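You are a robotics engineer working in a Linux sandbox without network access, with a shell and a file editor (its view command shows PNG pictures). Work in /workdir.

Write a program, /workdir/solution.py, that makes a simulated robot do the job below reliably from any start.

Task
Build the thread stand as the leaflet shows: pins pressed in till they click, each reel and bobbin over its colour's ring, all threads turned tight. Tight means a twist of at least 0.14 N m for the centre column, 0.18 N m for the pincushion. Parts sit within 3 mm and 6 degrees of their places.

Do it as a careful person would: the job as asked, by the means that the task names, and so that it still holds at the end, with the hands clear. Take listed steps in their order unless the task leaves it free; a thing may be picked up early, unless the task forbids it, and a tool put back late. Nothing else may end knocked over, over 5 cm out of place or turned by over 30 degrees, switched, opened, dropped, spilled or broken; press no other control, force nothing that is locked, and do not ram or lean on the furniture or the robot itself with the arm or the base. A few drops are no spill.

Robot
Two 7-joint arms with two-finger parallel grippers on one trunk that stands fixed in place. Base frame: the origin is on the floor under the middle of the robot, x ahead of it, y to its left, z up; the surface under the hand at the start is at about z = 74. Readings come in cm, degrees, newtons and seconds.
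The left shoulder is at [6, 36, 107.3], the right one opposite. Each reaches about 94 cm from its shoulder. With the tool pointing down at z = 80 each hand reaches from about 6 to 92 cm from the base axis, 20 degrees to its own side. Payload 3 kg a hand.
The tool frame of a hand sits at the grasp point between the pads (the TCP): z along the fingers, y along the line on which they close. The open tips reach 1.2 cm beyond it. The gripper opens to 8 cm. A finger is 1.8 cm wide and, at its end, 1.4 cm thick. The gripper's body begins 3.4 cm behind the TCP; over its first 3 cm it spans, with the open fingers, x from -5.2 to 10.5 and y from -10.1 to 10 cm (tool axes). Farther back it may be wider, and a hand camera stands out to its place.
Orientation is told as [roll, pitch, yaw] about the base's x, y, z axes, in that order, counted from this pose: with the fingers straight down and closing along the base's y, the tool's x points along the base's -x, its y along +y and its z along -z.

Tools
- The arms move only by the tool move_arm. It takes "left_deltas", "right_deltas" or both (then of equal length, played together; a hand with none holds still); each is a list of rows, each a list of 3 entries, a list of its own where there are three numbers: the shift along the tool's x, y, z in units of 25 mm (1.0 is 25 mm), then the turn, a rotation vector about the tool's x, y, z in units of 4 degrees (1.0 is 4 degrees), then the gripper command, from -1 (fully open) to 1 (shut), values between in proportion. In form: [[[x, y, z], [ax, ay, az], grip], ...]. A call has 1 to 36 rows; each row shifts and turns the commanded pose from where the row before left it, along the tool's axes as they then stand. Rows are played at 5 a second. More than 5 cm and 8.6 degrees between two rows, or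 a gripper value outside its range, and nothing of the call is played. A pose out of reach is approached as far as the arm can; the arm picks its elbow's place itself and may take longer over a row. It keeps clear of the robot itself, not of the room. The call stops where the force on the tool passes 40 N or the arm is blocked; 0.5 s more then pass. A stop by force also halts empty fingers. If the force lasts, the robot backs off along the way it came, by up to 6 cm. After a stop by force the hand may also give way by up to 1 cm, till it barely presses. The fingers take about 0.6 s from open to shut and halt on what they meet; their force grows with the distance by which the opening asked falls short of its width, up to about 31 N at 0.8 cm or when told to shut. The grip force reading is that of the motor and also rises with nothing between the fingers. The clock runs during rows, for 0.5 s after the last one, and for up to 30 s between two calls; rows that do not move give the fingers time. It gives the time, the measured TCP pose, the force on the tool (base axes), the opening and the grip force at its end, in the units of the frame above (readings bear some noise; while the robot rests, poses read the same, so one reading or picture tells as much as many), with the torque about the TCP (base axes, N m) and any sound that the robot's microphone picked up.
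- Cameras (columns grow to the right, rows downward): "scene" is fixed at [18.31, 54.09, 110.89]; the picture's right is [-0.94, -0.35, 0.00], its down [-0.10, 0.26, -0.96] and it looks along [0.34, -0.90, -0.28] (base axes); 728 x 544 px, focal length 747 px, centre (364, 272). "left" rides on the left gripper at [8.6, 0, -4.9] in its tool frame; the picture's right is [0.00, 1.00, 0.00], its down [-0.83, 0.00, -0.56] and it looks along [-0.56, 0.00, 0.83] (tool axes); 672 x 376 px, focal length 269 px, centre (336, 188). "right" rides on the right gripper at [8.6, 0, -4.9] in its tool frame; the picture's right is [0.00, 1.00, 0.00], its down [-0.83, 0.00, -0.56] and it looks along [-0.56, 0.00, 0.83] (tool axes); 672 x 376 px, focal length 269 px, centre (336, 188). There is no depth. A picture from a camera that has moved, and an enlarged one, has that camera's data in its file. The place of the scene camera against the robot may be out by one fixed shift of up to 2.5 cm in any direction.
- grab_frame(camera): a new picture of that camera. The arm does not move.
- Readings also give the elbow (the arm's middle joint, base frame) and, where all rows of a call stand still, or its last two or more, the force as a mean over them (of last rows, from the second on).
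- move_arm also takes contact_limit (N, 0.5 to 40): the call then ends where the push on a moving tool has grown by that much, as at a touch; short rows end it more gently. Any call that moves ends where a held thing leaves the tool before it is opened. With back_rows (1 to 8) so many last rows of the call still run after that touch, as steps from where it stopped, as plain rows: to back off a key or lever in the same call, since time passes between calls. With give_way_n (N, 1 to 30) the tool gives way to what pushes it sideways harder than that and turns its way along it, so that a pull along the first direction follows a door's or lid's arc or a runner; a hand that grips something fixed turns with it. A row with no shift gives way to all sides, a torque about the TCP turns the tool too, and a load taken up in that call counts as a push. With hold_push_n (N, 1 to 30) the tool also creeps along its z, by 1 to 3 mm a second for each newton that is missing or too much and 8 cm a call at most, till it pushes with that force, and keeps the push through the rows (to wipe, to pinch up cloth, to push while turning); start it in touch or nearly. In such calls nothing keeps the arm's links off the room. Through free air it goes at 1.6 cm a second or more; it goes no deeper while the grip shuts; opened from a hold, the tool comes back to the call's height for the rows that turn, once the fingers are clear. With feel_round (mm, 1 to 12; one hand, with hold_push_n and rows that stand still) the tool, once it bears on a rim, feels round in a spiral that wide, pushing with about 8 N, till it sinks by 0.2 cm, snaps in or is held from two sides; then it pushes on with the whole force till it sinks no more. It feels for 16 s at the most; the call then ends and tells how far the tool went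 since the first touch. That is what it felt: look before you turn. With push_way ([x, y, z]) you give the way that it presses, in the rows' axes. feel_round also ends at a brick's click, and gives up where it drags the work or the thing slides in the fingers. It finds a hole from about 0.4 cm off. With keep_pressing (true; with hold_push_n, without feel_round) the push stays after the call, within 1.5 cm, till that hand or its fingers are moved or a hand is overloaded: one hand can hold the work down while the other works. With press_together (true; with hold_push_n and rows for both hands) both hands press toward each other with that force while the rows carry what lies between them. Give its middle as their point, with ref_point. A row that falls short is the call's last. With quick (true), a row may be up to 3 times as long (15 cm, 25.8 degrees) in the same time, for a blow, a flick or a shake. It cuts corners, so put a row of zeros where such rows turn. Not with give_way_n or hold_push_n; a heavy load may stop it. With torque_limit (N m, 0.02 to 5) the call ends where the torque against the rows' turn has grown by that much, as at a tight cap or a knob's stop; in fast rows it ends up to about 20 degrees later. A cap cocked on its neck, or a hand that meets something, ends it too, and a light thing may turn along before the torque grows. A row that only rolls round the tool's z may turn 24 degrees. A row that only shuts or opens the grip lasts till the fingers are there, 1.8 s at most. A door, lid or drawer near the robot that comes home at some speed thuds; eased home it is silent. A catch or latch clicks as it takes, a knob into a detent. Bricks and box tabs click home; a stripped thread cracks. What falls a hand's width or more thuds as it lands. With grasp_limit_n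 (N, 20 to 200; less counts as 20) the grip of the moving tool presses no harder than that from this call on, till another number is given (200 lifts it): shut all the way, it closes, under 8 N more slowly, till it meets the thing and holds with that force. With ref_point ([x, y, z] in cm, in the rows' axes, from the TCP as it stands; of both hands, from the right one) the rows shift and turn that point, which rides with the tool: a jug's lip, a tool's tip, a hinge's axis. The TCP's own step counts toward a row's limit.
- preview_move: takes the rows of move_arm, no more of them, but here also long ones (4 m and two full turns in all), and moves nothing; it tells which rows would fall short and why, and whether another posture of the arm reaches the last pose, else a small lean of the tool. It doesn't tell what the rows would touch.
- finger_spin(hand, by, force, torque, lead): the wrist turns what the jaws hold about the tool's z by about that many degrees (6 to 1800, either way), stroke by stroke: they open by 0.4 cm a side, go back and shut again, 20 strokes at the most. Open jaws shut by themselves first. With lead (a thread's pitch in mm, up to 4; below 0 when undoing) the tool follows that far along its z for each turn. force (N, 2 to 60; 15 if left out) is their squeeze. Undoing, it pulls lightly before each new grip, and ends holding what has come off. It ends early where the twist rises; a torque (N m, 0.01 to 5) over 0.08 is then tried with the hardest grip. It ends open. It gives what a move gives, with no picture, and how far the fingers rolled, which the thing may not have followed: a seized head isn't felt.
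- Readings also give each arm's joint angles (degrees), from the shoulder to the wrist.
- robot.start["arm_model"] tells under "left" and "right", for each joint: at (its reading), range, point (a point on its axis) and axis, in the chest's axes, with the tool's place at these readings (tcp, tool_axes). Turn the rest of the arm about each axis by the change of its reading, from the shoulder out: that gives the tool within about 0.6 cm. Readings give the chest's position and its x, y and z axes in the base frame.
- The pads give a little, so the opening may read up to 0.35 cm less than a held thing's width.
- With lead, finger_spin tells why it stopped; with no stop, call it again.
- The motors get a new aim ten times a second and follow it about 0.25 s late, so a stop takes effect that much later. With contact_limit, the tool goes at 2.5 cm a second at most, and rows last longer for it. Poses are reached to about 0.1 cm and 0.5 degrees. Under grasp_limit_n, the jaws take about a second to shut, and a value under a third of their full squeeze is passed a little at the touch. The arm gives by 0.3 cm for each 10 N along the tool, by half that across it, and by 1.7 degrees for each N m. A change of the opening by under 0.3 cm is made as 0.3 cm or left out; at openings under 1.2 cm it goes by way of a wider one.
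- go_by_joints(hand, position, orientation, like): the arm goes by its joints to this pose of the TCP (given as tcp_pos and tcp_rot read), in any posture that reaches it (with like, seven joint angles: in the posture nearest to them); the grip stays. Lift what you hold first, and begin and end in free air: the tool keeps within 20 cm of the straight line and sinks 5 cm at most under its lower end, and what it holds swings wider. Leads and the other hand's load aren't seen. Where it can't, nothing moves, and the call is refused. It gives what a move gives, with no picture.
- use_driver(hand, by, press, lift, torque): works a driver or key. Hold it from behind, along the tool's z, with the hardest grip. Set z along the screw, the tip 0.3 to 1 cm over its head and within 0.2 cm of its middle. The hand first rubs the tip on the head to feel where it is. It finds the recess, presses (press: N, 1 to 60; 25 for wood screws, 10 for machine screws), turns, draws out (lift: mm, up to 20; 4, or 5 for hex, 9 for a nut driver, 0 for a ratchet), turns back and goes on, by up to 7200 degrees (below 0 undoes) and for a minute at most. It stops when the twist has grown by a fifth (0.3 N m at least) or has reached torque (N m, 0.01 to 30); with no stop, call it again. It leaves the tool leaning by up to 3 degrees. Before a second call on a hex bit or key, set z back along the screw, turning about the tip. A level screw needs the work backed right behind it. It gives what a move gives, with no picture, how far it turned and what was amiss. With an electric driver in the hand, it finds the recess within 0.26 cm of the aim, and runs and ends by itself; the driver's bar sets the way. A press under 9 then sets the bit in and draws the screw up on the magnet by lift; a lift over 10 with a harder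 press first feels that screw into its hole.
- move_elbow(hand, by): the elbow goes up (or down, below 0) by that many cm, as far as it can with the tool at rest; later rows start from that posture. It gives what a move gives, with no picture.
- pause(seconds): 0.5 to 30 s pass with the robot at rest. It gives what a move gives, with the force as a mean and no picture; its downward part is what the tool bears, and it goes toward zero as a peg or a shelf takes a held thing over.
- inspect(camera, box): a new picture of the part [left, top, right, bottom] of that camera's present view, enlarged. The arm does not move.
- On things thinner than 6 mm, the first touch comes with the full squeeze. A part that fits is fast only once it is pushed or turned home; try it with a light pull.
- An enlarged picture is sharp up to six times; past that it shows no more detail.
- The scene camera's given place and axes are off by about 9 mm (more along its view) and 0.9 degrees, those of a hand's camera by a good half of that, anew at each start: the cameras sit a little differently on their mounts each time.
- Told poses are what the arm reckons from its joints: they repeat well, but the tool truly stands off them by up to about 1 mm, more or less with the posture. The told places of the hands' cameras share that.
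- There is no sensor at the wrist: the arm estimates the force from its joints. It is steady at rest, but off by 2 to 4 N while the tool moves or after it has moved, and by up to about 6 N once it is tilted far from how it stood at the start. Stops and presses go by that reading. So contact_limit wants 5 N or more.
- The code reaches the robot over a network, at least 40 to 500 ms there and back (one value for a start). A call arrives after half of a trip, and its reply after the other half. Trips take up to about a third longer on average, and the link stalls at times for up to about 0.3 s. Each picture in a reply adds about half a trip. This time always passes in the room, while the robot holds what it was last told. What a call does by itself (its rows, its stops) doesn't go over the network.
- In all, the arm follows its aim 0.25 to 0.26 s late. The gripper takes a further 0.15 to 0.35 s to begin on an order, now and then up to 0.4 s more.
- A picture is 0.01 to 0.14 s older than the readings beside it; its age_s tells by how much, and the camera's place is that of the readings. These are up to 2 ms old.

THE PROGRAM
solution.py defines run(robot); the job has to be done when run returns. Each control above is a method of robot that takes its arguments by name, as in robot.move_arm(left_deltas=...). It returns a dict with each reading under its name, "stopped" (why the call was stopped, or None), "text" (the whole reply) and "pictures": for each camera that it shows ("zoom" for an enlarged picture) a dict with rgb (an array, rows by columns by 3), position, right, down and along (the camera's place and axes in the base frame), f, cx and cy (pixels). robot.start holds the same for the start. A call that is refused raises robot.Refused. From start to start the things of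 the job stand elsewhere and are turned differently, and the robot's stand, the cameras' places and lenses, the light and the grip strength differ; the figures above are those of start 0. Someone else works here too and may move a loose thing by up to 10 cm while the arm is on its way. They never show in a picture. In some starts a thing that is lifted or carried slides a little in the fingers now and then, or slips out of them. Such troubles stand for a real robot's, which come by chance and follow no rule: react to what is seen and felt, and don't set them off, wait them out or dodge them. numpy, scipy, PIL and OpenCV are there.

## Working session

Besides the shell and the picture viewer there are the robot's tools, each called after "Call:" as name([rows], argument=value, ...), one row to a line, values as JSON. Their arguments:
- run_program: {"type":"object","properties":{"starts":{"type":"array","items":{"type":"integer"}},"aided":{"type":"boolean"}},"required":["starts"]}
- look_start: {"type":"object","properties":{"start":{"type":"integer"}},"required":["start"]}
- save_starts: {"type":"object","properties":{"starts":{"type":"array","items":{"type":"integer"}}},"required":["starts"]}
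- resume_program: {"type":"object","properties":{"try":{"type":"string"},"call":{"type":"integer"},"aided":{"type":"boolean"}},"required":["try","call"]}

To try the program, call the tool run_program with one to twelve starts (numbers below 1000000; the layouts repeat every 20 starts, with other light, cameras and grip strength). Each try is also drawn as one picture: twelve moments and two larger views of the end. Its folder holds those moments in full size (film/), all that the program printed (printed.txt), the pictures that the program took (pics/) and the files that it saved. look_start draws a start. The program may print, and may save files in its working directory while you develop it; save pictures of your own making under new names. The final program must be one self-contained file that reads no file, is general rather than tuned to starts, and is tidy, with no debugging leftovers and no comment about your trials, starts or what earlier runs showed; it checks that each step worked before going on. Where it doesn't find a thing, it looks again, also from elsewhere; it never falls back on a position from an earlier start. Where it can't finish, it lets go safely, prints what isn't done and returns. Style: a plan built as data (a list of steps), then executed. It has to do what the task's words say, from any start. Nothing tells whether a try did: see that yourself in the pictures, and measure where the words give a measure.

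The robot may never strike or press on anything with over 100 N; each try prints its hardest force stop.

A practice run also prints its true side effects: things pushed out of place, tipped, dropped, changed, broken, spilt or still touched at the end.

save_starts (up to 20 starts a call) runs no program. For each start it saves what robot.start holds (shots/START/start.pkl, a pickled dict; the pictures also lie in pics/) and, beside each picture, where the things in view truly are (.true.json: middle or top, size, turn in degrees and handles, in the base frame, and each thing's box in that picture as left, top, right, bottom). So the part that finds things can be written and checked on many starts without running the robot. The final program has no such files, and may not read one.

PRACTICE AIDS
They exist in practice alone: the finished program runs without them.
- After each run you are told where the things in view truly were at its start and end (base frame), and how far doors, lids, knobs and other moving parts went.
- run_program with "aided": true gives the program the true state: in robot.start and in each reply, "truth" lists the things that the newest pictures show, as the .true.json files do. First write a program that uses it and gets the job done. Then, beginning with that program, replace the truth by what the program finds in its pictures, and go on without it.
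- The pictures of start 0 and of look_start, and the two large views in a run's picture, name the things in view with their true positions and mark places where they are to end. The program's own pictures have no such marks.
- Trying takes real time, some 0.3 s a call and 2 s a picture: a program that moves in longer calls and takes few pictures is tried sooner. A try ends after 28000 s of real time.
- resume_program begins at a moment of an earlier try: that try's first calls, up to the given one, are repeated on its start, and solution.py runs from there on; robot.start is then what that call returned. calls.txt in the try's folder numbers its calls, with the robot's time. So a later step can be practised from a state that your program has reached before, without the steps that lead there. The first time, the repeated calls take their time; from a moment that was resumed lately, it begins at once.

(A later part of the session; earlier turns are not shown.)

```bash
cd /workdir && cat src/60_job.py
```

```text
# ---------------------------------------------------------------- the job

# A part, how it is gripped, its seat on the base (place and height), the height at which it meets
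# its pin, stud or hole, how it is finished there, and for a thread the torque in N m.
Step = namedtuple("Step", "part shape grip place height entry finish torque", defaults=[None])

COLUMN_GRIP = Grip(8.0, (5.8, 4.3, 2.8), (0, 0.6), (0,), 4.4, (1.9, 3.5))
PIN_GRIP = Grip(6.6, (4.5, 3.0, 6.0, 6.9), (0, 0.6, 0.95), (0,), 1.8, (EMPTY, 0.8),
                Grip(None, (1.15,), (1.6,), (0, 0.5, -0.5), 1.3, (EMPTY, 0.5)))
REEL_GRIP = Grip(3.8, (3.2, 2.1), (0, 0.6), (0,), 4.4, (2.6, 3.5), Grip(None, (2.1,), (0.3, 1.3), (0,), 5.4, (3.7, 4.5)))
BOBBIN_GRIP = Grip(1.5, (1.2, 0.6), (0, 0.6), (0,), 3.3, (1.6, 2.4), Grip(None, (0.6,), (0.4, 1.1), (0,), 2.3, (0.7, 1.4)))
THIMBLE_GRIP = Grip(2.4, (1.9, 1.2), (0, 0.6), (0,), 2.9, (1.0, 2.0), Grip(None, (1.1,), (0.5,), (0,), 3.3, (1.7, 2.5)))
DISH_GRIP = Grip(2.05, (2.05,), (0, 0.6), (4.6, -4.6), 2.2, (EMPTY, 0.8))
CUSHION_GRIP = Grip(2.9, (2.9,), (0, 0.6, 1.1), (0,), 5.4, (2.4, 4.5))
PIN_TIP, COLUMN_TIP = DECK - PIN_FOOT + PIN.height, DECK + COLUMN.height

PLAN = [
    Step("centre column", COLUMN, COLUMN_GRIP, CENTRE, DECK, DECK + STUD.height, "screw", 0.25),
    *[Step(f"pin for the {colour} ring", PIN, PIN_GRIP, place, DECK - PIN_FOOT, DECK, "click") for colour, place in RINGS.items()],
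    *[Step(f"{colour} reel", reel_shape(colour), REEL_GRIP, place, 2.5, PIN_TIP, "rest") for colour, place in RINGS.items()],
    *[Step(f"{colour} bobbin", bobbin_shape(colour), BOBBIN_GRIP, place, 6.7, PIN_TIP, "rest") for colour, place in RINGS.items()],
    Step("thimble", THIMBLE, THIMBLE_GRIP, PEG_PLACE, DECK, DECK + PEG.height, "rest"),
    Step("button dish", DISH, DISH_GRIP, CENTRE, 10.7, COLUMN_TIP, "rest"),
    Step("pincushion", CUSHION, CUSHION_GRIP, CENTRE, 11.2, COLUMN_TIP, "screw", 0.3),
]

# The gaps, the steepest slant and the bite of the goal, for each way of finishing.
FINISHES = {"rest": ((0.1, 0.5, 0.9), 65, 0.8), "click": ((0,), 12, 0.35), "screw": ((0,), 0, 0.35)}
# Looks over the bench before anything is known, as TCP place, yaw and tilt.
FIRST_LOOKS = [((41, -36, 107), 0, 0), ((41, -4, 107), 0, 0), ((48, -22, 107), 0, 15), ((44, -48, 107), 25, -5),
               ((46, -12, 107), -30, 0), ((46, -30, 112), -15, 5)]
# Closer looks, as a place on the table seen from the rack, distance and tilt.
CLOSER_LOOKS = [((-11, y), 27, 30) for y in (5, -18, -41)] + [((7, y), 30, 15) for y in (-41, -18, 5)]
# Looks for a thing that has left its place, as distance, yaw and tilt; each group adds to those before it.
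SEARCH_LOOKS = [((22, -35, 20), (22, 35, 20), (22, 100, 10)), ((22, -100, 10),), ((28, 0, 5),)]
CHECK_LOOKS = ((14, 45, 20), (14, -45, 20))
# The stand is looked over after these steps: before the dish hides a part of it, and at the end.
REVIEW_AFTER, REVIEW_LOOKS = ("thimble", "pincushion"), ((26, -70, -10), (26, 0, -10), (26, 70, -10))
# Steps aside, along and across the hand, with which a part that stops at the mouth feels for its way in.
HOPS = np.array(sorted(lattice(spread(-0.8, 0.8, 0.05), spread(-0.5, 0.5, 0.05), [0]), key=lambda hop: length(hop * [0.65, 1, 0])))
ATTEMPTS = 24


class Job:
    """Carries out the steps, checking each one."""

    def __init__(self, robot):
        self.arms = [Arm(robot, "right"), Arm(robot, "left")]
        self.arm, self.grip, self.site, self.regrips = self.arms[0], None, None, []
        self.bench = Bench([Thing(step.part, step.shape) for step in PLAN])
        self.planner = Planner(self.bench, self.arms[:1], {step.part: step.grip for step in PLAN})

    def use(self, arm):
        """Makes this arm the working one, with the other out of its way."""
        for other in self.arms:
            if other is not arm and apart(other.pose, other.home)[0] > 5:
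                other.travel(other.home, self.bench.cloud())
        self.arm = arm

    # ------------------------------------------------------------ looking

    def look(self, points=None):
        picture = self.arm.picture(points)
        self.bench.cover([picture], *([self.arm.held()] if self.arm.load else []))
        return picture

    def look_at(self, target, distance, yaw, tilt, points=None):
        self.arm.travel(self.planner.viewpoint(self.arm, target, distance, yaw, tilt), self.bench.cloud())
        return self.look(points)

    def looks_round(self, target, views, points=None, back=0):
        """Pictures of the target from these distances, yaws and tilts; the yaw counts from the arm's own heading."""
        heading = bearing(target - self.arm.shoulder)
        return [self.look_at(target, distance + back, heading + yaw, tilt, points) for distance, yaw, tilt in views]

    def closer_looks(self, yaw=0):
        return [self.look_at(self.site.at((*place, 0)), distance, yaw, tilt) for place, distance, tilt in CLOSER_LOOKS]

    def balance_colours(self, pictures):
        self.arm.balance = colour_balance(self.bench["base"], pictures)
        for picture in pictures:
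            picture.rebalance(self.arm.balance)

    def calibrate_camera(self, earlier=()):
        """Finds the mount error and the colour cast of the working arm's camera."""
        base = self.bench["base"]
        pictures = [*earlier, *self.looks_round(base.centre, ((20, -75, -5), (27, 0, 15), (20, 75, -5)), base.skin)]
        self.bench.cover(pictures)
        showing = [picture for picture in pictures if picture.shows(base.skin, "base").mean() > 0.5]
        mount, base = calibrate(base, showing)
        if judge(base, showing).edges < 0.6:
            raise Trouble("the base's rings don't match from one picture to the next")
        self.arm.mount = mount
        self.bench.put(base)
        self.balance_colours(pictures)
        for picture in pictures:
            picture.remount(mount)
        return pictures

    def find_fittings(self):
        """Finds the base, the rack and the leaflet, from as many places as that takes; gives the pictures."""
        bench, pictures = self.bench, []
        for place, yaw, tilt in FIRST_LOOKS:
            self.arm.travel(Pose(place, hand_frame(yaw, tilt)), bench.cloud(), 0)
            pictures.append(self.look())
            if len(pictures) > 1 and bench.seek("base", pictures, np.array([58, -22]), 36):
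                self.balance_colours(pictures)
                if (bench.seek("rack", pictures, bench["base"].centre, 40)
                        and bench.seek("leaflet", pictures, bench["rack"].pose.at((25, -22, 0)), 22, LIKELY)):
                    return pictures
        raise Trouble("the base, the rack and the leaflet are not all in sight")

    def survey(self):
        """Finds everything on the bench with the right arm's camera, which it calibrates on the way."""
        bench = self.bench
        for arm in self.arms:
            arm.rise(106)
        for step in PLAN:
            bench.forget(step.part)
        self.use(self.arms[0])
        pictures = self.find_fittings()
        self.site = bench["rack"].pose
        bench.put(bench["next job"].posed(self.site))
        pictures = self.calibrate_camera(pictures + self.closer_looks())
        bench.refit("leaflet", pictures, 2)
        if not bench.refit("rack", pictures, 2):
            raise Trouble("the rack is not where it first seemed to be")
        for step, hole in zip((step for step in PLAN if step.shape is PIN), RACK_HOLES):
            bench.mount(step.part, "rack", Pose((*hole, RACK_TOP - PIN_FOOT)))
        self.seek_everywhere(pictures)
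        bench.mark_work_area()
        return True

    def enlist_left_arm(self):
        self.use(self.arms[1])
        self.calibrate_camera()
        self.planner.arms = self.arms
        return True

    def lost(self):
        return [name for name in self.bench.lost() if not self.arm.load or name != self.arm.load.name]

    def seek_everywhere(self, pictures):
        for name in sorted(self.lost(), key=lambda name: -self.bench[name].shape.size):
            self.bench.seek(name, pictures, self.site.at((0, -18, 0)), 44)

    def seek_near(self, name):
        """Looks for a thing round its last place, from more and more sides; each find is checked from close by."""
        arm, bench, pictures = self.arm, self.bench, []
        target, size = np.append(bench.last_seen[name][:2], TABLE), bench[name].shape.size
        arm.rise(TABLE + 18 + size)
        arm.grip(0)
        for views in SEARCH_LOOKS:
            pictures += self.looks_round(target, views, back=size)
            if bench.seek(name, pictures, target, 15, LIKELY):
                pictures += (close := self.looks_round(bench[name].centre, CHECK_LOOKS, bench[name].skin, size))
                if not bench.refit(name, close):
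                    bench.forget(name)
                elif merit(judge(bench[name], close)) > FOUND:
                    return
        if bench[name].pose is None:
            bench.last_seen[name] = target

    def find_lost(self, *needed):
        """Looks for all things whose places are not known; the needed ones and the base have to turn up."""
        bench = self.bench
        for name in self.lost():
            if name in bench.last_seen:
                self.seek_near(name)
        for yaw in (35, -35):
            if self.lost() and not self.arm.load:
                self.use(self.arms[0])
                self.seek_everywhere(self.closer_looks(yaw))
        for name in ("base", *needed):
            if bench[name].pose is None:
                raise Trouble(f"the {name} is nowhere in sight")

    def doubt(self, names, reason):
        """Forgets where these things are, so that they are looked for before the next try."""
        for name in names:
            self.bench.forget(name)
        return Trouble(reason)

    # ------------------------------------------------------------ handling

    def pick(self, transfer):
        self.use(transfer.arm)
        arm, bench, name, tool = self.arm, self.bench, transfer.part.name, transfer.pick
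        grip = self.grip = transfer.grip
        arm.travel(tool.raised(HOVER), bench.cloud(), grip.opening)
        picture = self.look()
        carrier = bench.riders.pop(name, [None])[0]
        bench.put(transfer.part)
        gone = bench.missing(picture) if bench.refit(name, [picture]) else [name]
        if name in gone and carrier == "rack" and not bench.refit("rack", [picture]):
            gone.append("rack")
        if gone:
            raise self.doubt(gone, f"not in the expected place: {', '.join(gone)}")
        part = bench[name]
        tool = following(tool, transfer.part.pose, part.pose)
        if apart(tool, transfer.pick)[1] > 12 or hand_room(tool[None], grip.opening, bench.cloud(name))[0] < 0.1:
            arm.failures.append(transfer.pick)
            raise Trouble(f"the {name} lies otherwise than the grip was planned for")
        arm.glide(tool.raised(HOVER))
        arm.glide(tool.raised(0.12), contact_limit=10)
        if apart(arm.pose, tool)[0] > 0.45:
            arm.failures.append(tool)
            raise Trouble(f"the fingers don't get down to the {name}")
        arm.settle(tool, 0.09)
        arm.grip(0)
        if not grip.widths[0] < arm.width < grip.widths[1]:
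            arm.grip(grip.opening)
            arm.failures.append(tool)
            raise self.doubt([name], f"the fingers missed the {name}")
        held = arm.pose.inverse() @ part.pose
        arm.load = part.posed(held.shifted((0, (tool.inverse() @ part.pose).origin[1] - held.origin[1], 0)))
        bench.forget(name)

    def shove(self, move):
        """Pushes a part out of a tight place; it has to be looked for afterwards."""
        self.use(move.arm)
        arm, bench = self.arm, self.bench
        arm.travel(move.start.raised(HOVER), bench.cloud(), 0)
        arm.failures.append(move.start)
        if not arm.glide(move.start, contact_limit=10)["stopped"]:
            arm.glide(move.end, 0.3, contact_limit=10)
            bench.put(move.part)
        arm.glide(arm.aim.raised(HOVER))
        bench.forget(move.part.name)

    def tool_for(self, pose):
        """The tool pose, turned as little as can be, that brings the load's foot and axis to this pose."""
        return following(self.arm.pose, self.arm.held().pose, pose)

    def measure_load(self, picture):
        """Corrects the load's pose in the fingers; one that has slid or swung far there is to be gripped anew."""
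        held = self.arm.held()
        if judge(held, [picture]).shown > 0.5:
            seen, score = search(held, [shifts(0.6, 0.1) @ held.pose], [picture], 0.12, ways((0.1, 0.1, 0)), 2)
            shifted = score < LIKELY or length(seen.centre - held.centre) > 0.22 + 0.12 * held.shape.radius
            if shifted and self.regrips.count(held.name) < 3:
                raise self.shed(f"the {held.name} has shifted in the fingers")
            if score > GONE:
                self.arm.load = held.posed(self.arm.pose.inverse() @ seen.pose)

    def take_depth(self, goal):
        """The load touches down beside the goal's mouth: that tells its depth along the camera's line of sight."""
        arm = self.arm
        error, sight = self.above(goal) - goal.lead + 0.05, arm.load.centre - CAMERA.origin
        if 0.1 < abs(error) < 1.8:
            arm.load = arm.load.posed(arm.load.pose.shifted(-error * sight / (arm.pose.frame @ sight)[2]))
        arm.glide(arm.aim.raised(LIFT))

    def line_up(self, goal):
        """Brings the load over its goal, seeing both in one picture; gives the goal as it is seen now."""
        arm, bench = self.arm, self.bench
        on_base, mounted = bench["base"].pose.inverse() @ goal.pose, bench.over_deck(goal.pose.origin)
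        for _ in range(4):
            picture = self.look(np.vstack([arm.held().skin, goal.pose.at(circle(3, goal.lead, 8))]))
            self.measure_load(picture)
            if mounted:
                if not bench.track_stand(picture):
                    raise self.doubt(["base"], "the base is not where it was")
                goal = goal._replace(pose=bench["base"].pose @ on_base)
            tool = self.tool_for(goal.pose.raised(goal.lead + LIFT))
            if length((tool.origin - arm.pose.origin) * LEVEL) < 0.35 and apart(tool, arm.pose)[1] < 3:
                break
            arm.glide(tool, contact_limit=10)
        return goal

    def above(self, goal):
        """How far the load's foot is above its goal."""
        return self.arm.held().pose.height - goal.pose.height

    def lower(self, goal, gap):
        """Lowers the load till it touches something or is that gap above its goal; tells whether it is past the mouth."""
        surely_in = max(goal.lead - goal.bite, gap + 0.25)
        for force in (7, 13):
            self.arm.glide(self.arm.aim.raised(gap - self.above(goal)), 0.2, contact_limit=force)
            if not surely_in <= self.above(goal) < goal.lead - 0.18:
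                break
        return self.above(goal) < surely_in

    def aim_load(self, goal, misses):
        """Brings the load's foot just over the spot nearest to the goal's mouth that is not among the misses."""
        arm, foot = self.arm, self.arm.load.pose.origin
        hops = HOPS @ turn("z", yaw_of(arm.aim)).T
        for miss in misses:
            hops = hops[length((goal.pose.origin + hops - miss.at(foot)) * LEVEL) > 0.14]
        tool = self.tool_for(goal.pose.shifted(hops[0]).raised(goal.lead + 0.4))
        arm.dip(tool)
        arm.settle(tool, 0.05, foot)

    def engage(self, goal, gap):
        """Gets the load onto its pin or into its hole, by sight and then by feel; gives the goal as it was last seen."""
        arm, misses = self.arm, []
        for touches in (1, 6, 8, 10):
            goal = self.line_up(goal)
            for _ in range(touches):
                self.aim_load(goal, misses)
                if self.lower(goal, gap):
                    return goal
                misses.append(arm.pose)
            self.take_depth(goal)
        raise self.shed(f"the {arm.load.name} doesn't go in")

    def let_go(self, pose=None):
        """Opens the fingers; the load is then taken to be at this pose, or else where it was held."""
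        part = self.arm.unload()
        self.bench.put(part if pose is None else part.posed(pose))
        self.arm.grip(self.grip.opening)

    def stand(self, goal):
        """Leaves the load standing at the goal, as far down as it went."""
        self.let_go(goal.pose.raised(self.above(goal) * self.bench.over_deck(goal.pose.origin)))

    def carry(self, goals):
        """Takes the load to just over the first of the goals that it can reach; gives that goal and the gap."""
        for goal in goals:
            if placing := self.planner.placing(self.arm, goal, self.grip):
                place, gap = placing
                self.arm.travel(place.raised(goal.lead + LIFT - gap), self.bench.cloud())
                return goal, gap
        raise Trouble(f"there is no place to put the {self.arm.load.name} down")

    def set_down(self, *wished):
        """Puts any load down on the way, at the goal wished for or else wherever there is room."""
        if self.arm.load:
            goal, gap = self.carry(chain(wished, *self.planner.stops(self.arm.held())))
            if standing(goal.pose):
                self.stand(self.engage(goal, gap - 0.1))
            else:
                self.arm.glide(self.arm.aim.raised(gap - LIFT), 0.2, contact_limit=7)
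                self.let_go(goal.pose)
        return True

    def touch_down(self):
        """Lowers the load straight down till it bears on something, and lets go of it there."""
        self.arm.glide(self.arm.aim.raised(TABLE - 1 - self.arm.held().skin[:, 2].min()), 0.2, contact_limit=7)
        self.let_go()

    def shed(self, reason):
        """Leaves a load that is badly held on the free table, to be looked for and gripped anew."""
        name, (uprights, beds) = self.arm.load.name, self.planner.table_goals(self.arm.held())
        self.regrips.append(name)
        self.carry(beds + uprights)
        self.touch_down()
        return self.doubt([name], reason)

    # ------------------------------------------------------------ finishing

    def seat(self, step):
        return Goal(self.bench["base"].pose @ Pose((*step.place, step.height)), step.entry - step.height, *FINISHES[step.finish])

    def looks_seated(self, step, pictures):
        """Whether the pictures show the step's part on its seat."""
        part = self.bench[step.part].posed(self.seat(step).pose)
        seen = fit(part, pictures, ways((0.05, 0.05, 0.3)), (0.3, 0.15, 0.06))
        return merit(judge(seen, pictures)) > (LIKELY if step.shape is PIN else SURE) and length(seen.centre - part.centre) < 0.3

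    def leave(self, step, goal):
        """Lets go of the part, and looks whether it stays on its seat."""
        arm, bench = self.arm, self.bench
        self.let_go(goal.pose)
        arm.glide(arm.aim.raised(3.5), 1)
        picture = self.look(np.vstack([bench[step.part].skin, goal.pose.at(circle(3, 0, 8))]))
        bench.track_stand(picture)
        if not self.looks_seated(step, [picture]):
            raise self.doubt([step.part], f"the {step.part} is not seen on its seat")

    def rest(self, step, goal, gap):
        for _ in range(2):
            if self.above(goal) > gap + 0.25:
                self.lower(goal, gap)
        self.leave(step, goal)

    def click(self, step, goal, gap):
        """Presses the pin in till it is heard to click, or else is both felt and seen to be home."""
        if any("snap" in self.arm.rest(8, hold_push_n=force)["text"] for force in (20, 25, 30)):
            self.let_go()
        elif self.above(goal) < 0.2:
            self.leave(step, goal)
        else:
            raise Trouble(f"the {step.part} doesn't click")

    def screw(self, step, goal, gap):
        """Turns the part till it is tight; a thread that binds before the part can be down is undone again."""
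        arm, due = self.arm, 3600 * self.above(goal) / THREAD_PITCH
        self.bench.put(arm.unload())
        rolled, tight = arm.screw(max(due, 0) + 1000, step.torque)
        early = tight and rolled < due - 700
        if early:
            arm.screw(-rolled - 180, 1.5 * step.torque)
        arm.grip(step.grip.opening)
        if early or not tight:
            raise self.doubt([step.part], f"the {step.part} doesn't run home on its thread")

    # ------------------------------------------------------------ the steps

    def bring_out(self, step):
        """Moves the step's part, if need be, out of a place where the growing stand would wall it in."""
        self.set_down()
        self.find_lost()
        part, later = self.bench[step.part], Planner(self.bench.copy(), self.planner.arms, self.planner.grips)
        if part not in self.bench.loose():
            return True
        for earlier in PLAN[:PLAN.index(step)]:
            later.bench.mount(earlier.part, "base", Pose((*earlier.place, earlier.height)))
        cost_now, cost_later = (least_cost(planner.picks(part, step.grip)) for planner in (self.planner, later))
        if cost_later > max(cost_now + 1, 3):
            if transfer := self.planner.relay(part, step.grip, later.onward(step.grip, self.seat(step))):
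                self.pick(transfer)
                self.set_down(transfer.goal)
        return True

    def fetch(self, step):
        """Picks the step's part up; tells whether that grip takes it to its seat, or else puts it down on the way."""
        goal = self.seat(step)
        move = self.planner.next_move(self.bench[step.part], goal)
        if not move:
            raise self.doubt([step.part], f"no grip on the {step.part} leads to its place")
        if isinstance(move, Shove):
            self.shove(move)
            return False
        self.pick(move)
        if move.goal is not goal:
            self.set_down(move.goal)
        return move.goal is goal

    def deliver(self, step):
        """Fits the load to the step's seat; tells whether it could, or else puts it down to grip it anew."""
        arm, goal = self.arm, self.seat(step)
        if arm.load.name != step.part or not self.planner.placing(arm, goal, self.grip):
            self.set_down()
            return False
        goal, gap = self.carry([goal])
        goal = self.engage(goal, gap)
        if step.finish != "rest" and length(arm.load.pose.origin * LEVEL) > 0.3:
            self.stand(goal)
            return False
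        getattr(self, step.finish)(step, goal, gap)
        return True

    def finish_in_place(self, step):
        """Finishes a part that is found on its seat's pin or stud, or in its hole; tells whether it is such a one."""
        part, goal = self.bench[step.part], self.seat(step)
        offset = part.pose.origin - goal.pose.origin
        if not standing(part.pose) or length(offset * LEVEL) > 0.4 or offset[2] > (0.3 if step.finish == "rest" else goal.lead):
            return False
        if step.finish != "rest":
            if not (transfer := self.planner.transfer(part, step.grip, goal._replace(steepest=0))):
                raise self.doubt([step.part], f"there is no room to grip the {step.part}")
            self.pick(transfer)
            getattr(self, step.finish)(step, goal, 0)
        return True

    def fit_part(self, step):
        """Moves the step's part to its seat, or one stop nearer to it; tells whether it is seated."""
        if self.arm.load:
            self.find_lost()
            seated = self.deliver(step)
        else:
            self.find_lost(step.part)
            seated = self.finish_in_place(step) or self.fetch(step) and self.deliver(step)
        if seated:
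            self.bench.mount(step.part, "base", Pose((*step.place, step.height)))
            if step.finish != "rest" or step.shape is DISH:
                self.bench.fixed.add(step.part)
        return seated

    def review(self, to_do):
        """Looks round the stand; the steps whose parts no longer rest on their seats are to be done again."""
        bench, done = self.bench, [step for step in PLAN if step not in to_do]
        pictures = self.looks_round(bench["base"].centre + 5 * UP, REVIEW_LOOKS, np.vstack([bench[step.part].skin for step in done]))
        for step in reversed(done):
            showing = [picture for picture in pictures if judge(bench[step.part], [picture]).shown > 0.5]
            if step.part not in bench.fixed and showing and not self.looks_seated(step, showing):
                print(self.doubt([step.part], f"the {step.part} is no longer on its seat"))
                to_do.insert(0, step)
        return True

    def withdraw(self):
        """Puts down whatever is still held, and takes the hands clear."""
        if not self.persist(self.set_down, attempts=3) and self.arm.load:
            self.touch_down()
        self.arm.rise(TABLE + 30)
        self.arm.travel(self.arm.home, self.bench.cloud())
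        return True

    def persist(self, action, *arguments, attempts=ATTEMPTS):
        """Repeats the action till it tells that it has worked; tells whether it ever did."""
        for _ in range(attempts):
            try:
                if action(*arguments):
                    return True
            except Slipped as slip:
                print(slip)
                self.bench.last_seen[slip.part.name] = slip.part.centre
                self.arm.grip(self.arm.width + 1)
            except (Trouble, ValueError) as trouble:
                print(trouble)
        return False

    def work_off(self, to_do):
        """Does the steps in their order, up to the first that can't be done."""
        reviews = set(REVIEW_AFTER)
        while to_do and self.persist(self.fit_part, to_do[0]):
            if (done := to_do.pop(0).part) in reviews:
                reviews.remove(done)
                self.persist(self.review, to_do, attempts=2)


def run(robot):
    job, to_do = Job(robot), list(PLAN)
    if job.persist(job.survey, attempts=4):
        job.persist(job.enlist_left_arm, attempts=2)
        for step in PLAN:
            job.persist(job.bring_out, step, attempts=4)
        job.work_off(to_do)
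    job.persist(job.withdraw, attempts=2)
    print("Not done: " + ", ".join(step.part for step in to_do) if to_do else "The thread stand is built.")
```

```bash
cd /workdir && cat src/50_planner.py src/40_bench.py
```

```text
# ---------------------------------------------------------------- choosing grips

# Where the TCP goes on a part's axis when it stands, where it may go when it lies, how far above and
# how far beside the axis, the opening that clears the part, and the range of widths that tell it is
# held. The endwise grip is one whose jaws close along the axis of the lying part.
Grip = namedtuple("Grip", "top sides rises offsets opening widths endwise", defaults=[None])
Hold = namedtuple("Hold", "costs slant tools load grip")

# Where a part is to go: its pose there, how far above that it meets its pin or hole, the gaps that it
# may drop, the most that the hand may slant against it, and how far past the mouth it is surely in.
Goal = namedtuple("Goal", "pose lead gaps steepest bite", defaults=[180, 0.35])
Transfer = namedtuple("Transfer", "cost arm part goal pick grip")
Shove = namedtuple("Shove", "cost arm part start end")

SLANTS = [0] + [sign * size for size in (12, 22, 32, 45, 55, 65, 78, 90, 105, 120, 135) for sign in (1, -1)]
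AZIMUTHS = Pose(frame=turn("z", np.arange(0, 360, 10)))
HOVER, LIFT = 4.0, 2.3  # How high over a grip, and over the mouth of a goal, the hand stops to look.


def roll_of(tools):
    return np.abs(angle_between(tools.frame[..., 1], UP) - 90)


def too_slanted(load, goal):
    return angle_between(load.pose.axis, -UP) > goal.steepest + 3


def cost_of(move):
    return move.cost if move else np.inf


def least_cost(picks):
    return min((pick.costs.min() for pick in picks), default=np.inf)


def holds(part, grip):
    """The ways to hold the part: how awkward, the hand's slant to its axis, the tool poses, and its pose in the tool."""
    pose, lean = part.pose, angle_between(part.pose.axis, UP)
    ends = [Pose(pose.origin, turn("z", bearing(pose.axis)) @ turn("y", lean))]
    if part.shape.reversible and lean > 45:
        ends = ends[:int(lean < 135)] + [ends[0] @ Pose(part.shape.height * UP, turn("x", 180))]
    if 20 < lean < 160:
        styles = list(product(ends, [grip], enumerate(grip.sides), grip.rises, SLANTS, [0]))
        if pinch := grip.endwise:
            styles += product(ends[:1], [pinch], enumerate(pinch.sides, 5), pinch.rises, [90], [90, -90])
    else:
        height = grip.top if standing(ends[0]) else part.shape.height - grip.top
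        styles = product(ends, [grip], [(0, height)], [0], SLANTS, [0])
    floor = max(part.skin[:, 2].min(), TABLE) + (0.17 if part.shape is PIN else 0.3)
    for end, jaws, (rank, height), rise, slant, twist in styles:
        for offset in jaws.offsets:
            tools = end @ AZIMUTHS @ Pose((0, offset, height), hand_frame(0, slant) @ turn("z", twist))
            level = tools[np.argmin(roll_of(tools) + tools.axis[:, 2])]
            level = level.raised(max(rise, floor - lowest(level, finger_boxes(jaws.opening))))
            load = level.inverse() @ end
            tools = end @ AZIMUTHS @ load.inverse()
            tools = tools[(roll_of(tools) < 27) & (tools.axis[:, 2] < -0.6)]
            if len(tools) and hand_room(level[None], jaws.opening, part.skin)[0] > 0.1:
                yield Hold(0.3 * rank + rise ** 2 + abs(offset) - abs(jaws.offsets[0]), slant, tools, load, jaws)


def pushers(part, way):
    """The poses of the shut fingers just behind the part, from which they can push it this way."""
    skin = part.skin
    for yaw, tilt, tips in product(bearing(way) + np.arange(0, 360, 90), (0, 25, -25, 45), (TABLE + 0.3, TABLE + DECK + 0.3)):
        tool = Pose(part.centre, hand_frame(yaw, tilt))
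        tools = tool.raised(tips - lowest(tool, finger_boxes(0))).shifted(-np.outer(spread(1, 9, 0.25), way))
        if skin[:, 2].min() < tips + 1 and tips < part.centre[2] + 0.8 * part.shape.radius:
            yield tools[np.flatnonzero(hand_room(tools, 0, skin) < 0.3).max(initial=0) + 1:][:1]


class Planner:
    """Chooses the arm, the slant and the turn of the hand for moving a part."""

    def __init__(self, bench, arms, grips):
        self.bench, self.arms, self.grips = bench, arms, grips

    def costs(self, tools, opening, cloud, rise, target):
        """For each arm and tool pose, what speaks against coming down to it from that rise with the target in sight."""
        cloud = cloud[cloud[:, 2] > lowest(tools, finger_boxes(opening) + BODY).min(initial=np.inf) - 0.1]
        distances = length(cloud - target)
        room, near = np.full(len(tools), PLENTY), cloud[distances < 36]
        for height in spread(0, rise, 2):
            clear = np.flatnonzero(room > 0.2)
            room[clear] = np.minimum(room[clear], hand_room(tools[clear].raised(height), opening, near))
            if not (room > 0.2).any():
                return np.full((len(self.arms), len(tools)), np.inf)
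        stations, slack = tools.raised(np.array([[0], [rise], [8], [12]])), np.array([[0], [0], [4], [4]])
        ease = np.array([(arm.ease(stations, cloud) + slack).min(0) for arm in self.arms])
        rays = target + unit(tools.raised(rise).at(CAMERA.origin) - target)[:, None] * np.arange(2.5, 12, 0.5)[:, None]
        blind = cKDTree(cloud[distances < 13]).query(rays, distance_upper_bound=1)[0].min(1) < 0.8
        costs = 1.5 / (0.2 + np.maximum(room, 0)) + 8 / (5 + np.clip(ease, 0, 45)) + 1.2 * blind + roll_of(tools) / 12
        reluctance = np.array([arm.reluctance(tools) for arm in self.arms])
        return np.where((room > 0.2) & (ease > 0) & (reluctance < 7), costs + reluctance, np.inf)

    def placings(self, load, goal, grip, cloud):
        """The ways to put the load at the goal: tool poses, their gaps, and their cost for each arm."""
        tools = goal.pose @ AZIMUTHS @ load.inverse()
        tools = tools[(roll_of(tools) < 7) & (tools.axis[:, 2] < -0.25)]
        target = goal.pose.origin + goal.lead * UP
        costs = [self.costs(tools.raised(gap), grip.opening, cloud, goal.lead + LIFT - gap, target) + 2 * gap for gap in goal.gaps]
        return joined(tools.raised(gap) for gap in goal.gaps), np.repeat(goal.gaps, len(tools)), np.hstack(costs)

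    def placing(self, arm, goal, grip):
        """The best tool pose and gap for putting the arm's load at the goal, or None."""
        places, gaps, costs = self.placings(arm.load.pose, goal, grip, self.bench.cloud())
        costs = costs[self.arms.index(arm)] + np.abs(wrapped(yaw_of(arm.aim) - yaw_of(places))) / 500
        if costs.min(initial=np.inf) < np.inf and not too_slanted(arm.load, goal):
            return places[costs.argmin()], gaps[costs.argmin()]

    def picks(self, part, grip, *ignored):
        """The feasible holds on the part, each with its cost for each arm and tool pose."""
        cloud, idle = self.bench.cloud(part.name, *ignored), 6 * np.arange(len(self.arms))[:, None]
        picks = [hold._replace(costs=hold.costs + idle + self.costs(hold.tools, hold.grip.opening, cloud, HOVER, part.centre))
                 for hold in holds(part, grip)]
        return [pick for pick in picks if pick.costs.min() < np.inf]

    def transfer(self, part, grip, goal, picks=None):
        """The best way to move the part to the goal in one grip, or None."""
        cloud, best = self.bench.cloud(part.name), None
        ideal = 90 if not standing(goal.pose) else 0 if standing(part.pose) else 45
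        picks = self.picks(part, grip) if picks is None else picks
        picks = [pick._replace(costs=pick.costs + abs(abs(pick.slant) - ideal) / 20 + (pick.slant != ideal == 0))
                 for pick in picks if abs(pick.slant) <= goal.steepest]
        for pick_costs, _, tools, load, jaws in sorted(picks, key=lambda pick: pick.costs.min()):
            if pick_costs.min() + 0.8 > cost_of(best):
                break
            places, _, place_costs = self.placings(load, goal, jaws, cloud)
            swings = np.abs(wrapped(yaw_of(tools)[:, None] - yaw_of(places))) / 500
            total = pick_costs[:, :, None] + place_costs[:, None, :] + swings
            if total.min(initial=np.inf) < cost_of(best):
                arm, pick, _ = np.unravel_index(total.argmin(), total.shape)
                best = Transfer(total.min(), self.arms[arm], part.posed(tools[pick] @ load), goal, tools[pick], jaws)
        return best

    def table_goals(self, part):
        """Goals on the free table: those where the part stands, and those where it lies."""
        spots, cloud = self.bench.free_spots(part), cKDTree(self.bench.cloud(part.name)[:, :2])
        beds = [resting(part.shape, spot[None, :2], turn("z", heading) @ part.shape.lying, TABLE)[0]
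                for spot in spots for heading in (0, 50, -50, 100)]
        return ([Goal(Pose(spot), 0, (0, 0.25)) for spot in spots],
                [Goal(bed, 0, (0.1, 0.5)) for bed in beds if cloud.query(bed.at(part.shape.skin)[:, :2])[0].min() > 1.5])

    def stops(self, part):
        """Goals at which the part can wait on its way, standing and lying; a pin stands only in a hole."""
        uprights, beds = self.table_goals(part)
        if part.shape is PIN:
            uprights = [Goal(hole, PIN_FOOT, (0.1,)) for hole in self.bench.free_holes()]
        return uprights, [] if standing(part.pose) else beds

    def relay(self, part, grip, onward):
        """The transfer to the best stop on the way, or None; onward tells the cost of going on with the part standing there."""
        picks, (uprights, beds) = self.picks(part, grip), self.stops(part)
        best, best_cost, patience = None, np.inf, 6
        for stop in uprights + beds:
            first, there = self.transfer(part, grip, stop, picks), part.posed(stop.pose)
            if cost_of(first) + 2 < best_cost:
                if standing(stop.pose):
                    cost = first.cost + onward(there)
                else:
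                    again = self.picks(there, grip)
                    cost = first.cost + 3 + min(cost_of(self.transfer(there, grip, upright, again)) for upright in uprights[:3])
                best, best_cost = (first, cost) if cost < best_cost else (best, best_cost)
            patience -= best is not None
            if best_cost < 6.5 or patience < 0:
                break
        return best

    def onward(self, grip, goal):
        return lambda part: cost_of(self.transfer(part, grip, goal))

    def shove(self, part, grip, *ignored):
        """The push with the shut fingers that best takes the part to where it can be gripped, or None."""
        cloud, best = self.bench.cloud(part.name, *ignored), None
        relief, work_area = Relief(cloud, part.centre, 7, 0.25), cKDTree(self.bench.work_area)
        landing = relief.landing((0.8 * part.shape.skin - 0.8 * part.shape.middle) @ part.pose.frame.T)
        headings = bearing(part.pose.axis) + np.arange(0, 360, 90 if abs(part.pose.axis[2]) < 0.95 else 30)
        for way, distance in product(turn("z", headings)[..., 0], (3, 6)):
            steps = np.outer(spread(0, distance, 0.75), way)
            heights = landing[tuple(np.round(steps[:, :2] / relief.cell + relief.count // 2).astype(int).T)]
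            there = part.posed(part.pose.shifted(steps[-1]))
            inside, outside = work_area.query([part.centre[:2], there.centre[:2]])[0]
            if heights[1:].max() > part.centre[2] + 0.1 or outside > max(inside, 4) or not (starts := list(pushers(part, way))):
                continue
            starts = joined(starts)
            costs = np.max([self.costs(starts.shifted(step), 0, cloud, HOVER, part.centre) for step in steps[::2]], 0)
            if costs.min(initial=np.inf) < cost_of(best):
                arm, start = np.unravel_index(costs.argmin(), costs.shape)
                cost = costs.min() + least_cost(self.picks(there, grip, *ignored)) + distance / 3
                if cost < cost_of(best):
                    best = Shove(cost, self.arms[arm], there, starts[start], starts[start].shifted(steps[-1]))
        return best

    def moves(self, part, goal):
        """Moves that take the part to its goal or nearer to it, or else make room to grip it; the plainest first."""
        grip = self.grips[part.name]
        neighbours = sorted((thing for thing in self.bench.loose() if thing.name in self.grips and thing is not part),
                            key=lambda thing: length(thing.centre - part.centre))[:3]

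        def make_room(neighbour):
            return self.relay(neighbour, self.grips[neighbour.name], lambda there: max(0, 18 - length(there.centre - part.centre)))

        yield self.transfer(part, grip, goal)
        yield self.relay(part, grip, self.onward(grip, goal))
        choices = len(self.picks(part, grip))
        yield from (make_room(neighbour) for neighbour in neighbours if len(self.picks(part, grip, neighbour.name)) > choices)
        yield self.shove(part, grip)
        yield from (make_room(neighbour) for neighbour in neighbours if length(neighbour.centre - part.centre) < part.shape.size + 7)

    def next_move(self, part, goal):
        return next(filter(None, self.moves(part, goal)), None)

    def viewpoint(self, arm, target, distance, yaw, tilt):
        """The free pose, nearest to the one wished for, from which the arm's camera looks at the target."""
        changes = lattice([0, 4, 8, 14, 22], np.arange(-180, 180, 20), [0, -10, 10, -20, 20, -35, -50])
        changes = changes[np.argsort(np.abs(changes) @ [1 / 4, 1 / 25, 1 / 10], kind="stable")]
        hands = Pose(frame=hand_frame(yaw + changes[:, 1], tilt + changes[:, 2]))
        cameras = hands @ CAMERA
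        tools = hands.shifted(target - (distance + changes[:, :1]) * cameras.axis - cameras.origin)
        cloud = self.bench.cloud()
        sound = (arm.ease(tools, cloud) > 6) & (arm.reluctance(tools) < 2)
        for index in np.flatnonzero(sound & (tools.height > TABLE + 10) & (cameras.axis[:, 2] < -0.45)):
            if hand_room(tools[index:index + 1], arm.opening, cloud, arm.load)[0] > 2:
                return tools[index]
        raise Trouble(f"the {arm.side} arm finds no place to look from")
# ---------------------------------------------------------------- the bench

SLIDE, SLIDE_AND_TURN, TUMBLE = ways((0.5, 0.5, 0)), ways((0.5, 0.5, 0), (0, 0, 5)), ways((0.5, 0.5, 0.3), (5, 5, 5))
SURE, FOUND, LIKELY, GONE = 0.5, 0.42, 0.28, 0.22
SPINDLES = (PIN, STUD, PEG, COLUMN)


class Relief:
    """The heights of the table and of the points on it, on a grid round a centre."""

    def __init__(self, cloud, centre, reach, cell):
        self.cell, self.count = cell, 2 * int(reach / cell) + 1
        self.corner, self.margin = centre[:2] - self.count // 2 * cell, int(8 / cell)
        self.heights = np.full([self.count + 2 * self.margin] * 2, TABLE, np.float32)
        cells = np.round((cloud[:, :2] - self.corner) / cell).astype(int) + self.margin
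        inside = ((cells >= 0) & (cells < len(self.heights))).all(1)
        np.maximum.at(self.heights, tuple(cells[inside].T), cloud[inside, 2])
        self.heights = cv2.morphologyEx(self.heights, cv2.MORPH_CLOSE, np.ones([int(0.8 / cell) // 2 * 2 + 3] * 2, np.uint8))
        self.within = length(lattice(*[np.arange(self.count) - self.count // 2] * 2)).reshape(self.count, -1) * cell <= reach

    def landing(self, points):
        """For each cell, the height at which these points, given from their origin, come to rest when let down there."""
        points = points[np.argsort(points[:, 2])]
        cells, first = np.unique(np.round(points[:, :2] / self.cell).astype(int) + self.margin, axis=0, return_index=True)
        heights = np.zeros((self.count, self.count), np.float32)
        for (row, column), depth in zip(cells, np.float32(points[first, 2])):
            np.maximum(heights, self.heights[row:row + self.count, column:column + self.count] - depth, out=heights)
        return heights

    def settled(self, shape, frames, floor):
        """The poses in which the shape rests on that floor or lower; of a row of frames, those in which it tips no further."""
        balance = shape.skin.mean(0)
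        slim = (shape.skin - balance) * [1, 0.5, 1]  # It may lie touching its neighbours.
        heights = np.array([self.landing(slim @ frame.T) for frame in frames])
        stable = self.within & (heights + (frames[:, 2] @ slim.T).min(1)[:, None, None] < floor + 0.3)
        if len(frames) > 1:
            stable[[0, -1]] = False
            stable[1:-1] &= (heights[1:-1] <= heights[:-2]) & (heights[1:-1] < heights[2:])
        frame, row, column = np.nonzero(stable)
        places = np.column_stack([self.corner + self.cell * np.column_stack([row, column]), heights[frame, row, column]])
        return Pose(places - (frames @ balance)[frame], frames[frame])


def stances(shape):
    """Rows of frames for each way in which a turned shape may rest: standing, lying or leaning, and on its head."""
    headings = turn("z", np.arange(0, 360, 8 if shape is PIN else 12 if shape.size > 2 else 20))
    lying = headings[:, None] @ turn("y", np.arange(10, 96 if shape.reversible else 171, 5))
    upright_frame, inverted = [turn("y", [0])], [turn("y", [180])]
    if shape in (COLUMN, PIN):
        return [lying, upright_frame]
    return [upright_frame, lying] + [inverted] * (not shape.reversible)


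def stud_end_settled(column, pictures):
    """The lying column, turned end for end if its stud shows better at the other end."""
    other = column.posed(column.pose @ Pose((0, 0, 8.5), turn("x", 180)))
    here, there = (judge(Thing(column.name, STUD, one.pose @ Pose((0, 0, 8.8))), pictures).edges for one in (column, other))
    return other if there > max(here + 0.1, 0.15) else column


class Bench:
    """What is where. Riders keep their pose on the base or on the rack; fixed ones can't shift on it."""

    def __init__(self, parts):
        fittings = [Thing("base", BASE), Thing("rack", RACK), Thing("leaflet", LEAFLET), Thing("stud", STUD),
                    Thing("peg", PEG), Thing("next job", NEXT_JOB)]
        self.things = {thing.name: thing for thing in fittings + parts}
        self.riders = {"stud": ("base", Pose((*CENTRE, DECK))), "peg": ("base", Pose((*PEG_PLACE, DECK)))}
        self.fixed = {"stud", "peg"}
        self.last_seen, self.work_area = {}, None

    def __getitem__(self, name):
        return self.things[name]

    def put(self, thing):
        self.things[thing.name] = thing
        for name, (carrier, pose) in self.riders.items():
            if carrier == thing.name:
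                self.things[name] = self[name].posed(thing.pose and thing.pose @ pose)
        if thing.pose is not None:
            self.last_seen[thing.name] = thing.centre

    def mount(self, name, carrier, pose):
        self.riders[name] = carrier, pose
        self.put(self[carrier])
        self.last_seen[name] = self[name].centre

    def forget(self, name):
        self.riders.pop(name, None)
        self.put(self[name].posed(None))

    def known(self):
        return [thing for thing in self.things.values() if thing.pose is not None]

    def lost(self):
        return [name for name, thing in self.things.items() if thing.pose is None and name not in self.riders]

    def loose(self):
        return [thing for thing in self.known() if isinstance(thing.shape, Turned) and thing.name not in self.riders]

    def copy(self):
        twin = Bench([])
        twin.things, twin.riders, twin.work_area = dict(self.things), dict(self.riders), self.work_area
        return twin

    def cloud(self, *without):
        return np.vstack([np.zeros((1, 3))] + [thing.skin for thing in self.known() if thing.name not in without])

    def cover(self, pictures, *extra):
        for picture in pictures:
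            picture.cover([*(thing for thing in self.known() if thing.shape is not NEXT_JOB), *extra])

    def over_deck(self, points):
        return (np.abs(self["base"].pose.inverse().at(points)[..., :2]) < (9.5, 6.6)).all(-1)

    def free_holes(self):
        """The poses of a pin in each empty hole of the base and of the rack."""
        poses = [self[carrier].pose @ Pose((*place, height - PIN_FOOT))
                 for carrier, places, height in (("base", RINGS.values(), DECK), ("rack", RACK_HOLES, RACK_TOP))
                 for place in places if self[carrier].pose is not None]
        pins = [thing.pose.origin for thing in self.known() if thing.shape is PIN]
        return [pose for pose in poses if all(length((pose.origin - pin) * LEVEL) > 1 for pin in pins)]

    def stack_top(self, spindle):
        """The height up to which parts are stacked on the spindle."""
        tops = [thing.pose.height + thing.shape.hub_height for thing in self.known() if thing.name in self.riders
                and thing.shape not in SPINDLES and length((thing.pose.origin - spindle.pose.origin) * LEVEL) < 0.5]
        return max(tops, default=spindle.pose.height + PIN_FOOT * (spindle.shape is PIN))

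    def perches(self, shape):
        """The poses in which the shape may stick in a hole, or hang on a pin, a stud or the peg."""
        if shape is PIN:
            return [hole.raised(np.array([0, 0.3, 0.6])) for hole in self.free_holes()]
        spindles = [thing for thing in self.known() if thing.name in self.riders and thing.shape in SPINDLES]
        stacks = [(thing, self.stack_top(thing) - thing.pose.height) for thing in spindles]
        return [thing.pose.raised(spread(top, thing.shape.height, 0.3)) for thing, top in stacks if top < thing.shape.height]

    def possible(self, shape, poses):
        """Those poses that are not on the leaflet, and not in the place of a known thing of the same shape."""
        centres = poses.at(shape.middle)
        behind, beside, _ = self["leaflet"].pose.inverse().at(centres).T
        free = (behind < 0) | (np.abs(beside) > 21)
        for twin in self.known():
            if twin.shape is shape:
                free &= (length(centres - twin.centre) > 3) | (poses.axis @ twin.pose.axis < 0.75)
        return poses[free]

    def trials(self, thing, centre, reach):
        """The ways to look for the thing, the likeliest first: batches of poses, their coarseness and their freedom."""
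        shape = thing.shape
        if isinstance(shape, Board):
            yaws = {BASE: np.arange(0, 360, 7.5), RACK: np.arange(-90, 90, 6), LEAFLET: np.arange(-30, 31, 2.5)}[shape]
            coarseness = 1.0 if shape is LEAFLET else 0.75
            places, freedom = around(centre, reach, coarseness), ways((1, 1, 0.02 if shape is RACK else 0.5), (0, 0, 5))
            yield (resting(shape, places, frame, TABLE) for frame in turn("z", yaws)), coarseness, freedom
            return
        perches = [poses for poses in self.perches(shape) if length(poses.origin[0, :2] - centre[:2]) < reach]
        if perches and thing.name in self.last_seen:
            yield perches, 0.3, ways((0.1, 0.1, 0.4), (2, 2, 0))
        coarseness, cloud = 0.3 if shape is PIN else float(np.clip(0.3 * shape.size, 0.35, 0.7)), self.cloud("next job")
        for floor in [TABLE + DECK] + [self[name].pose.height + 2 for name in self.riders if self[name].shape is DISH]:
            relief = Relief(cloud[cloud[:, 2] < floor + 8], centre, reach, coarseness)
            for rows in stances(shape):
                batches = (self.possible(shape, relief.settled(shape, row, floor)) for row in rows)
                yield batches, coarseness, TUMBLE if len(rows) > 1 else SLIDE

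    def bedded(self, part):
        """The part, laid flat on the table or on the deck if it seems to lie about so."""
        on_deck = self.over_deck(part.skin).all()
        frame = turn("z", bearing(part.pose.axis)) @ part.shape.lying
        flat = part.posed(resting(part.shape, part.centre[None, :2], frame, TABLE + DECK * on_deck)[0])
        return flat if angle_between(flat.pose.axis, part.pose.axis) < 7 and length(flat.centre - part.centre) < 0.3 else part

    def accept(self, thing, pictures):
        if isinstance(thing.shape, Board):
            thing = thing.posed(Pose(np.append(thing.pose.origin[:2], TABLE), thing.pose.frame))
        elif not standing(thing.pose):
            thing = self.bedded(stud_end_settled(thing, pictures) if thing.shape is COLUMN else thing)
        self.put(thing)

    def seek(self, name, pictures, centre, reach, to_beat=FOUND):
        """Searches the pictures for the thing within reach of the centre; tells whether it was found."""
        self.forget(name)
        self.cover(pictures)
        best = None
        for batches, coarseness, freedom in self.trials(self[name], centre, reach):
            found, score = search(self[name], batches, pictures, coarseness, freedom)
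            if score > to_beat:
                best, to_beat = found, score + 0.05
            if to_beat > 0.65:
                break
        if best:
            self.accept(best, pictures)
        return bool(best)

    def refit(self, name, pictures, reach=1.0):
        """Corrects the thing's pose by the pictures; tells whether they show it near its known place."""
        thing = self[name]
        lying = isinstance(thing.shape, Turned) and abs(thing.pose.axis[2]) < 0.95
        turning = lying or isinstance(thing.shape, Board)
        turns = [thing.pose.turned(turn("z", angle), thing.centre) for angle in ((-6, -3, 0, 3, 6) if turning else (0,))]
        freedom = TUMBLE if lying and len(pictures) > 1 else SLIDE_AND_TURN if turning else SLIDE
        found, score = search(thing, [shifts(reach, 0.25) @ pose for pose in turns], pictures, 0.3, freedom, 2)
        if score > LIKELY:
            self.accept(found, pictures)
        return score > LIKELY

    def missing(self, picture):
        """The names of the loose things that the picture should show but doesn't."""
        near = [thing for thing in [*self.loose(), self["rack"]] if length(thing.centre - picture.eye) < 32]
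        matches = [(thing.name, judge(thing, [picture])) for thing in near]
        doubtful = [name for name, match in matches if match.shown > 0.75 and merit(match) < GONE]
        return [name for name in doubtful if not self.refit(name, [picture])]

    def track_stand(self, picture):
        """Corrects the base's pose by its rings and by what is fixed to it; tells whether it is there."""
        base, riders = self["base"], [name for name, (carrier, _) in self.riders.items() if carrier == "base"]
        fixed = [self[name] for name in riders if name in self.fixed]
        self.put(fit(base, [picture], ways((0.15, 0.15, 0), (0, 0, 0.3)), (0.4, 0.2, 0.1, 0.05), fixed))
        edges, _, shown = np.array([judge(self[name], [picture]) for name in ["base"] + riders]).T
        weights = np.append(5, np.ones(len(riders)))
        there = weights @ shown < 0.5 or weights @ (edges * np.maximum(shown, ENOUGH)) > 0.3 * weights @ shown
        if not there:
            self.put(base)
        return there

    def mark_work_area(self):
        """Notes the places that lie between the parts, and so surely on the table."""
        corners = np.array([thing.centre[:2] for thing in self.known() if isinstance(thing.shape, Turned)])
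        places = lattice(*(spread(low, high, 1.5) for low, high in zip(corners.min(0), corners.max(0))))
        self.work_area = places[Delaunay(corners, qhull_options="QJ").find_simplex(places) >= 0]

    def free_spots(self, part):
        """Places in the work area with room to set the part down; best first."""
        places, cloud = self.work_area, self.cloud(part.name)
        room = cKDTree(cloud[:, :2]).query(places)[0] - part.shape.radius
        cost = length(places - part.centre[:2]) + length(places - self["base"].centre[:2]) - 5 * np.minimum(room, 6)
        spots = []
        for index in np.argsort(cost):
            if room[index] > 1.8 and all(length(places[index] - spot) > 7 for spot in spots):
                spots.append(places[index])
        return [np.append(spot, TABLE) for spot in spots[:8]]
```

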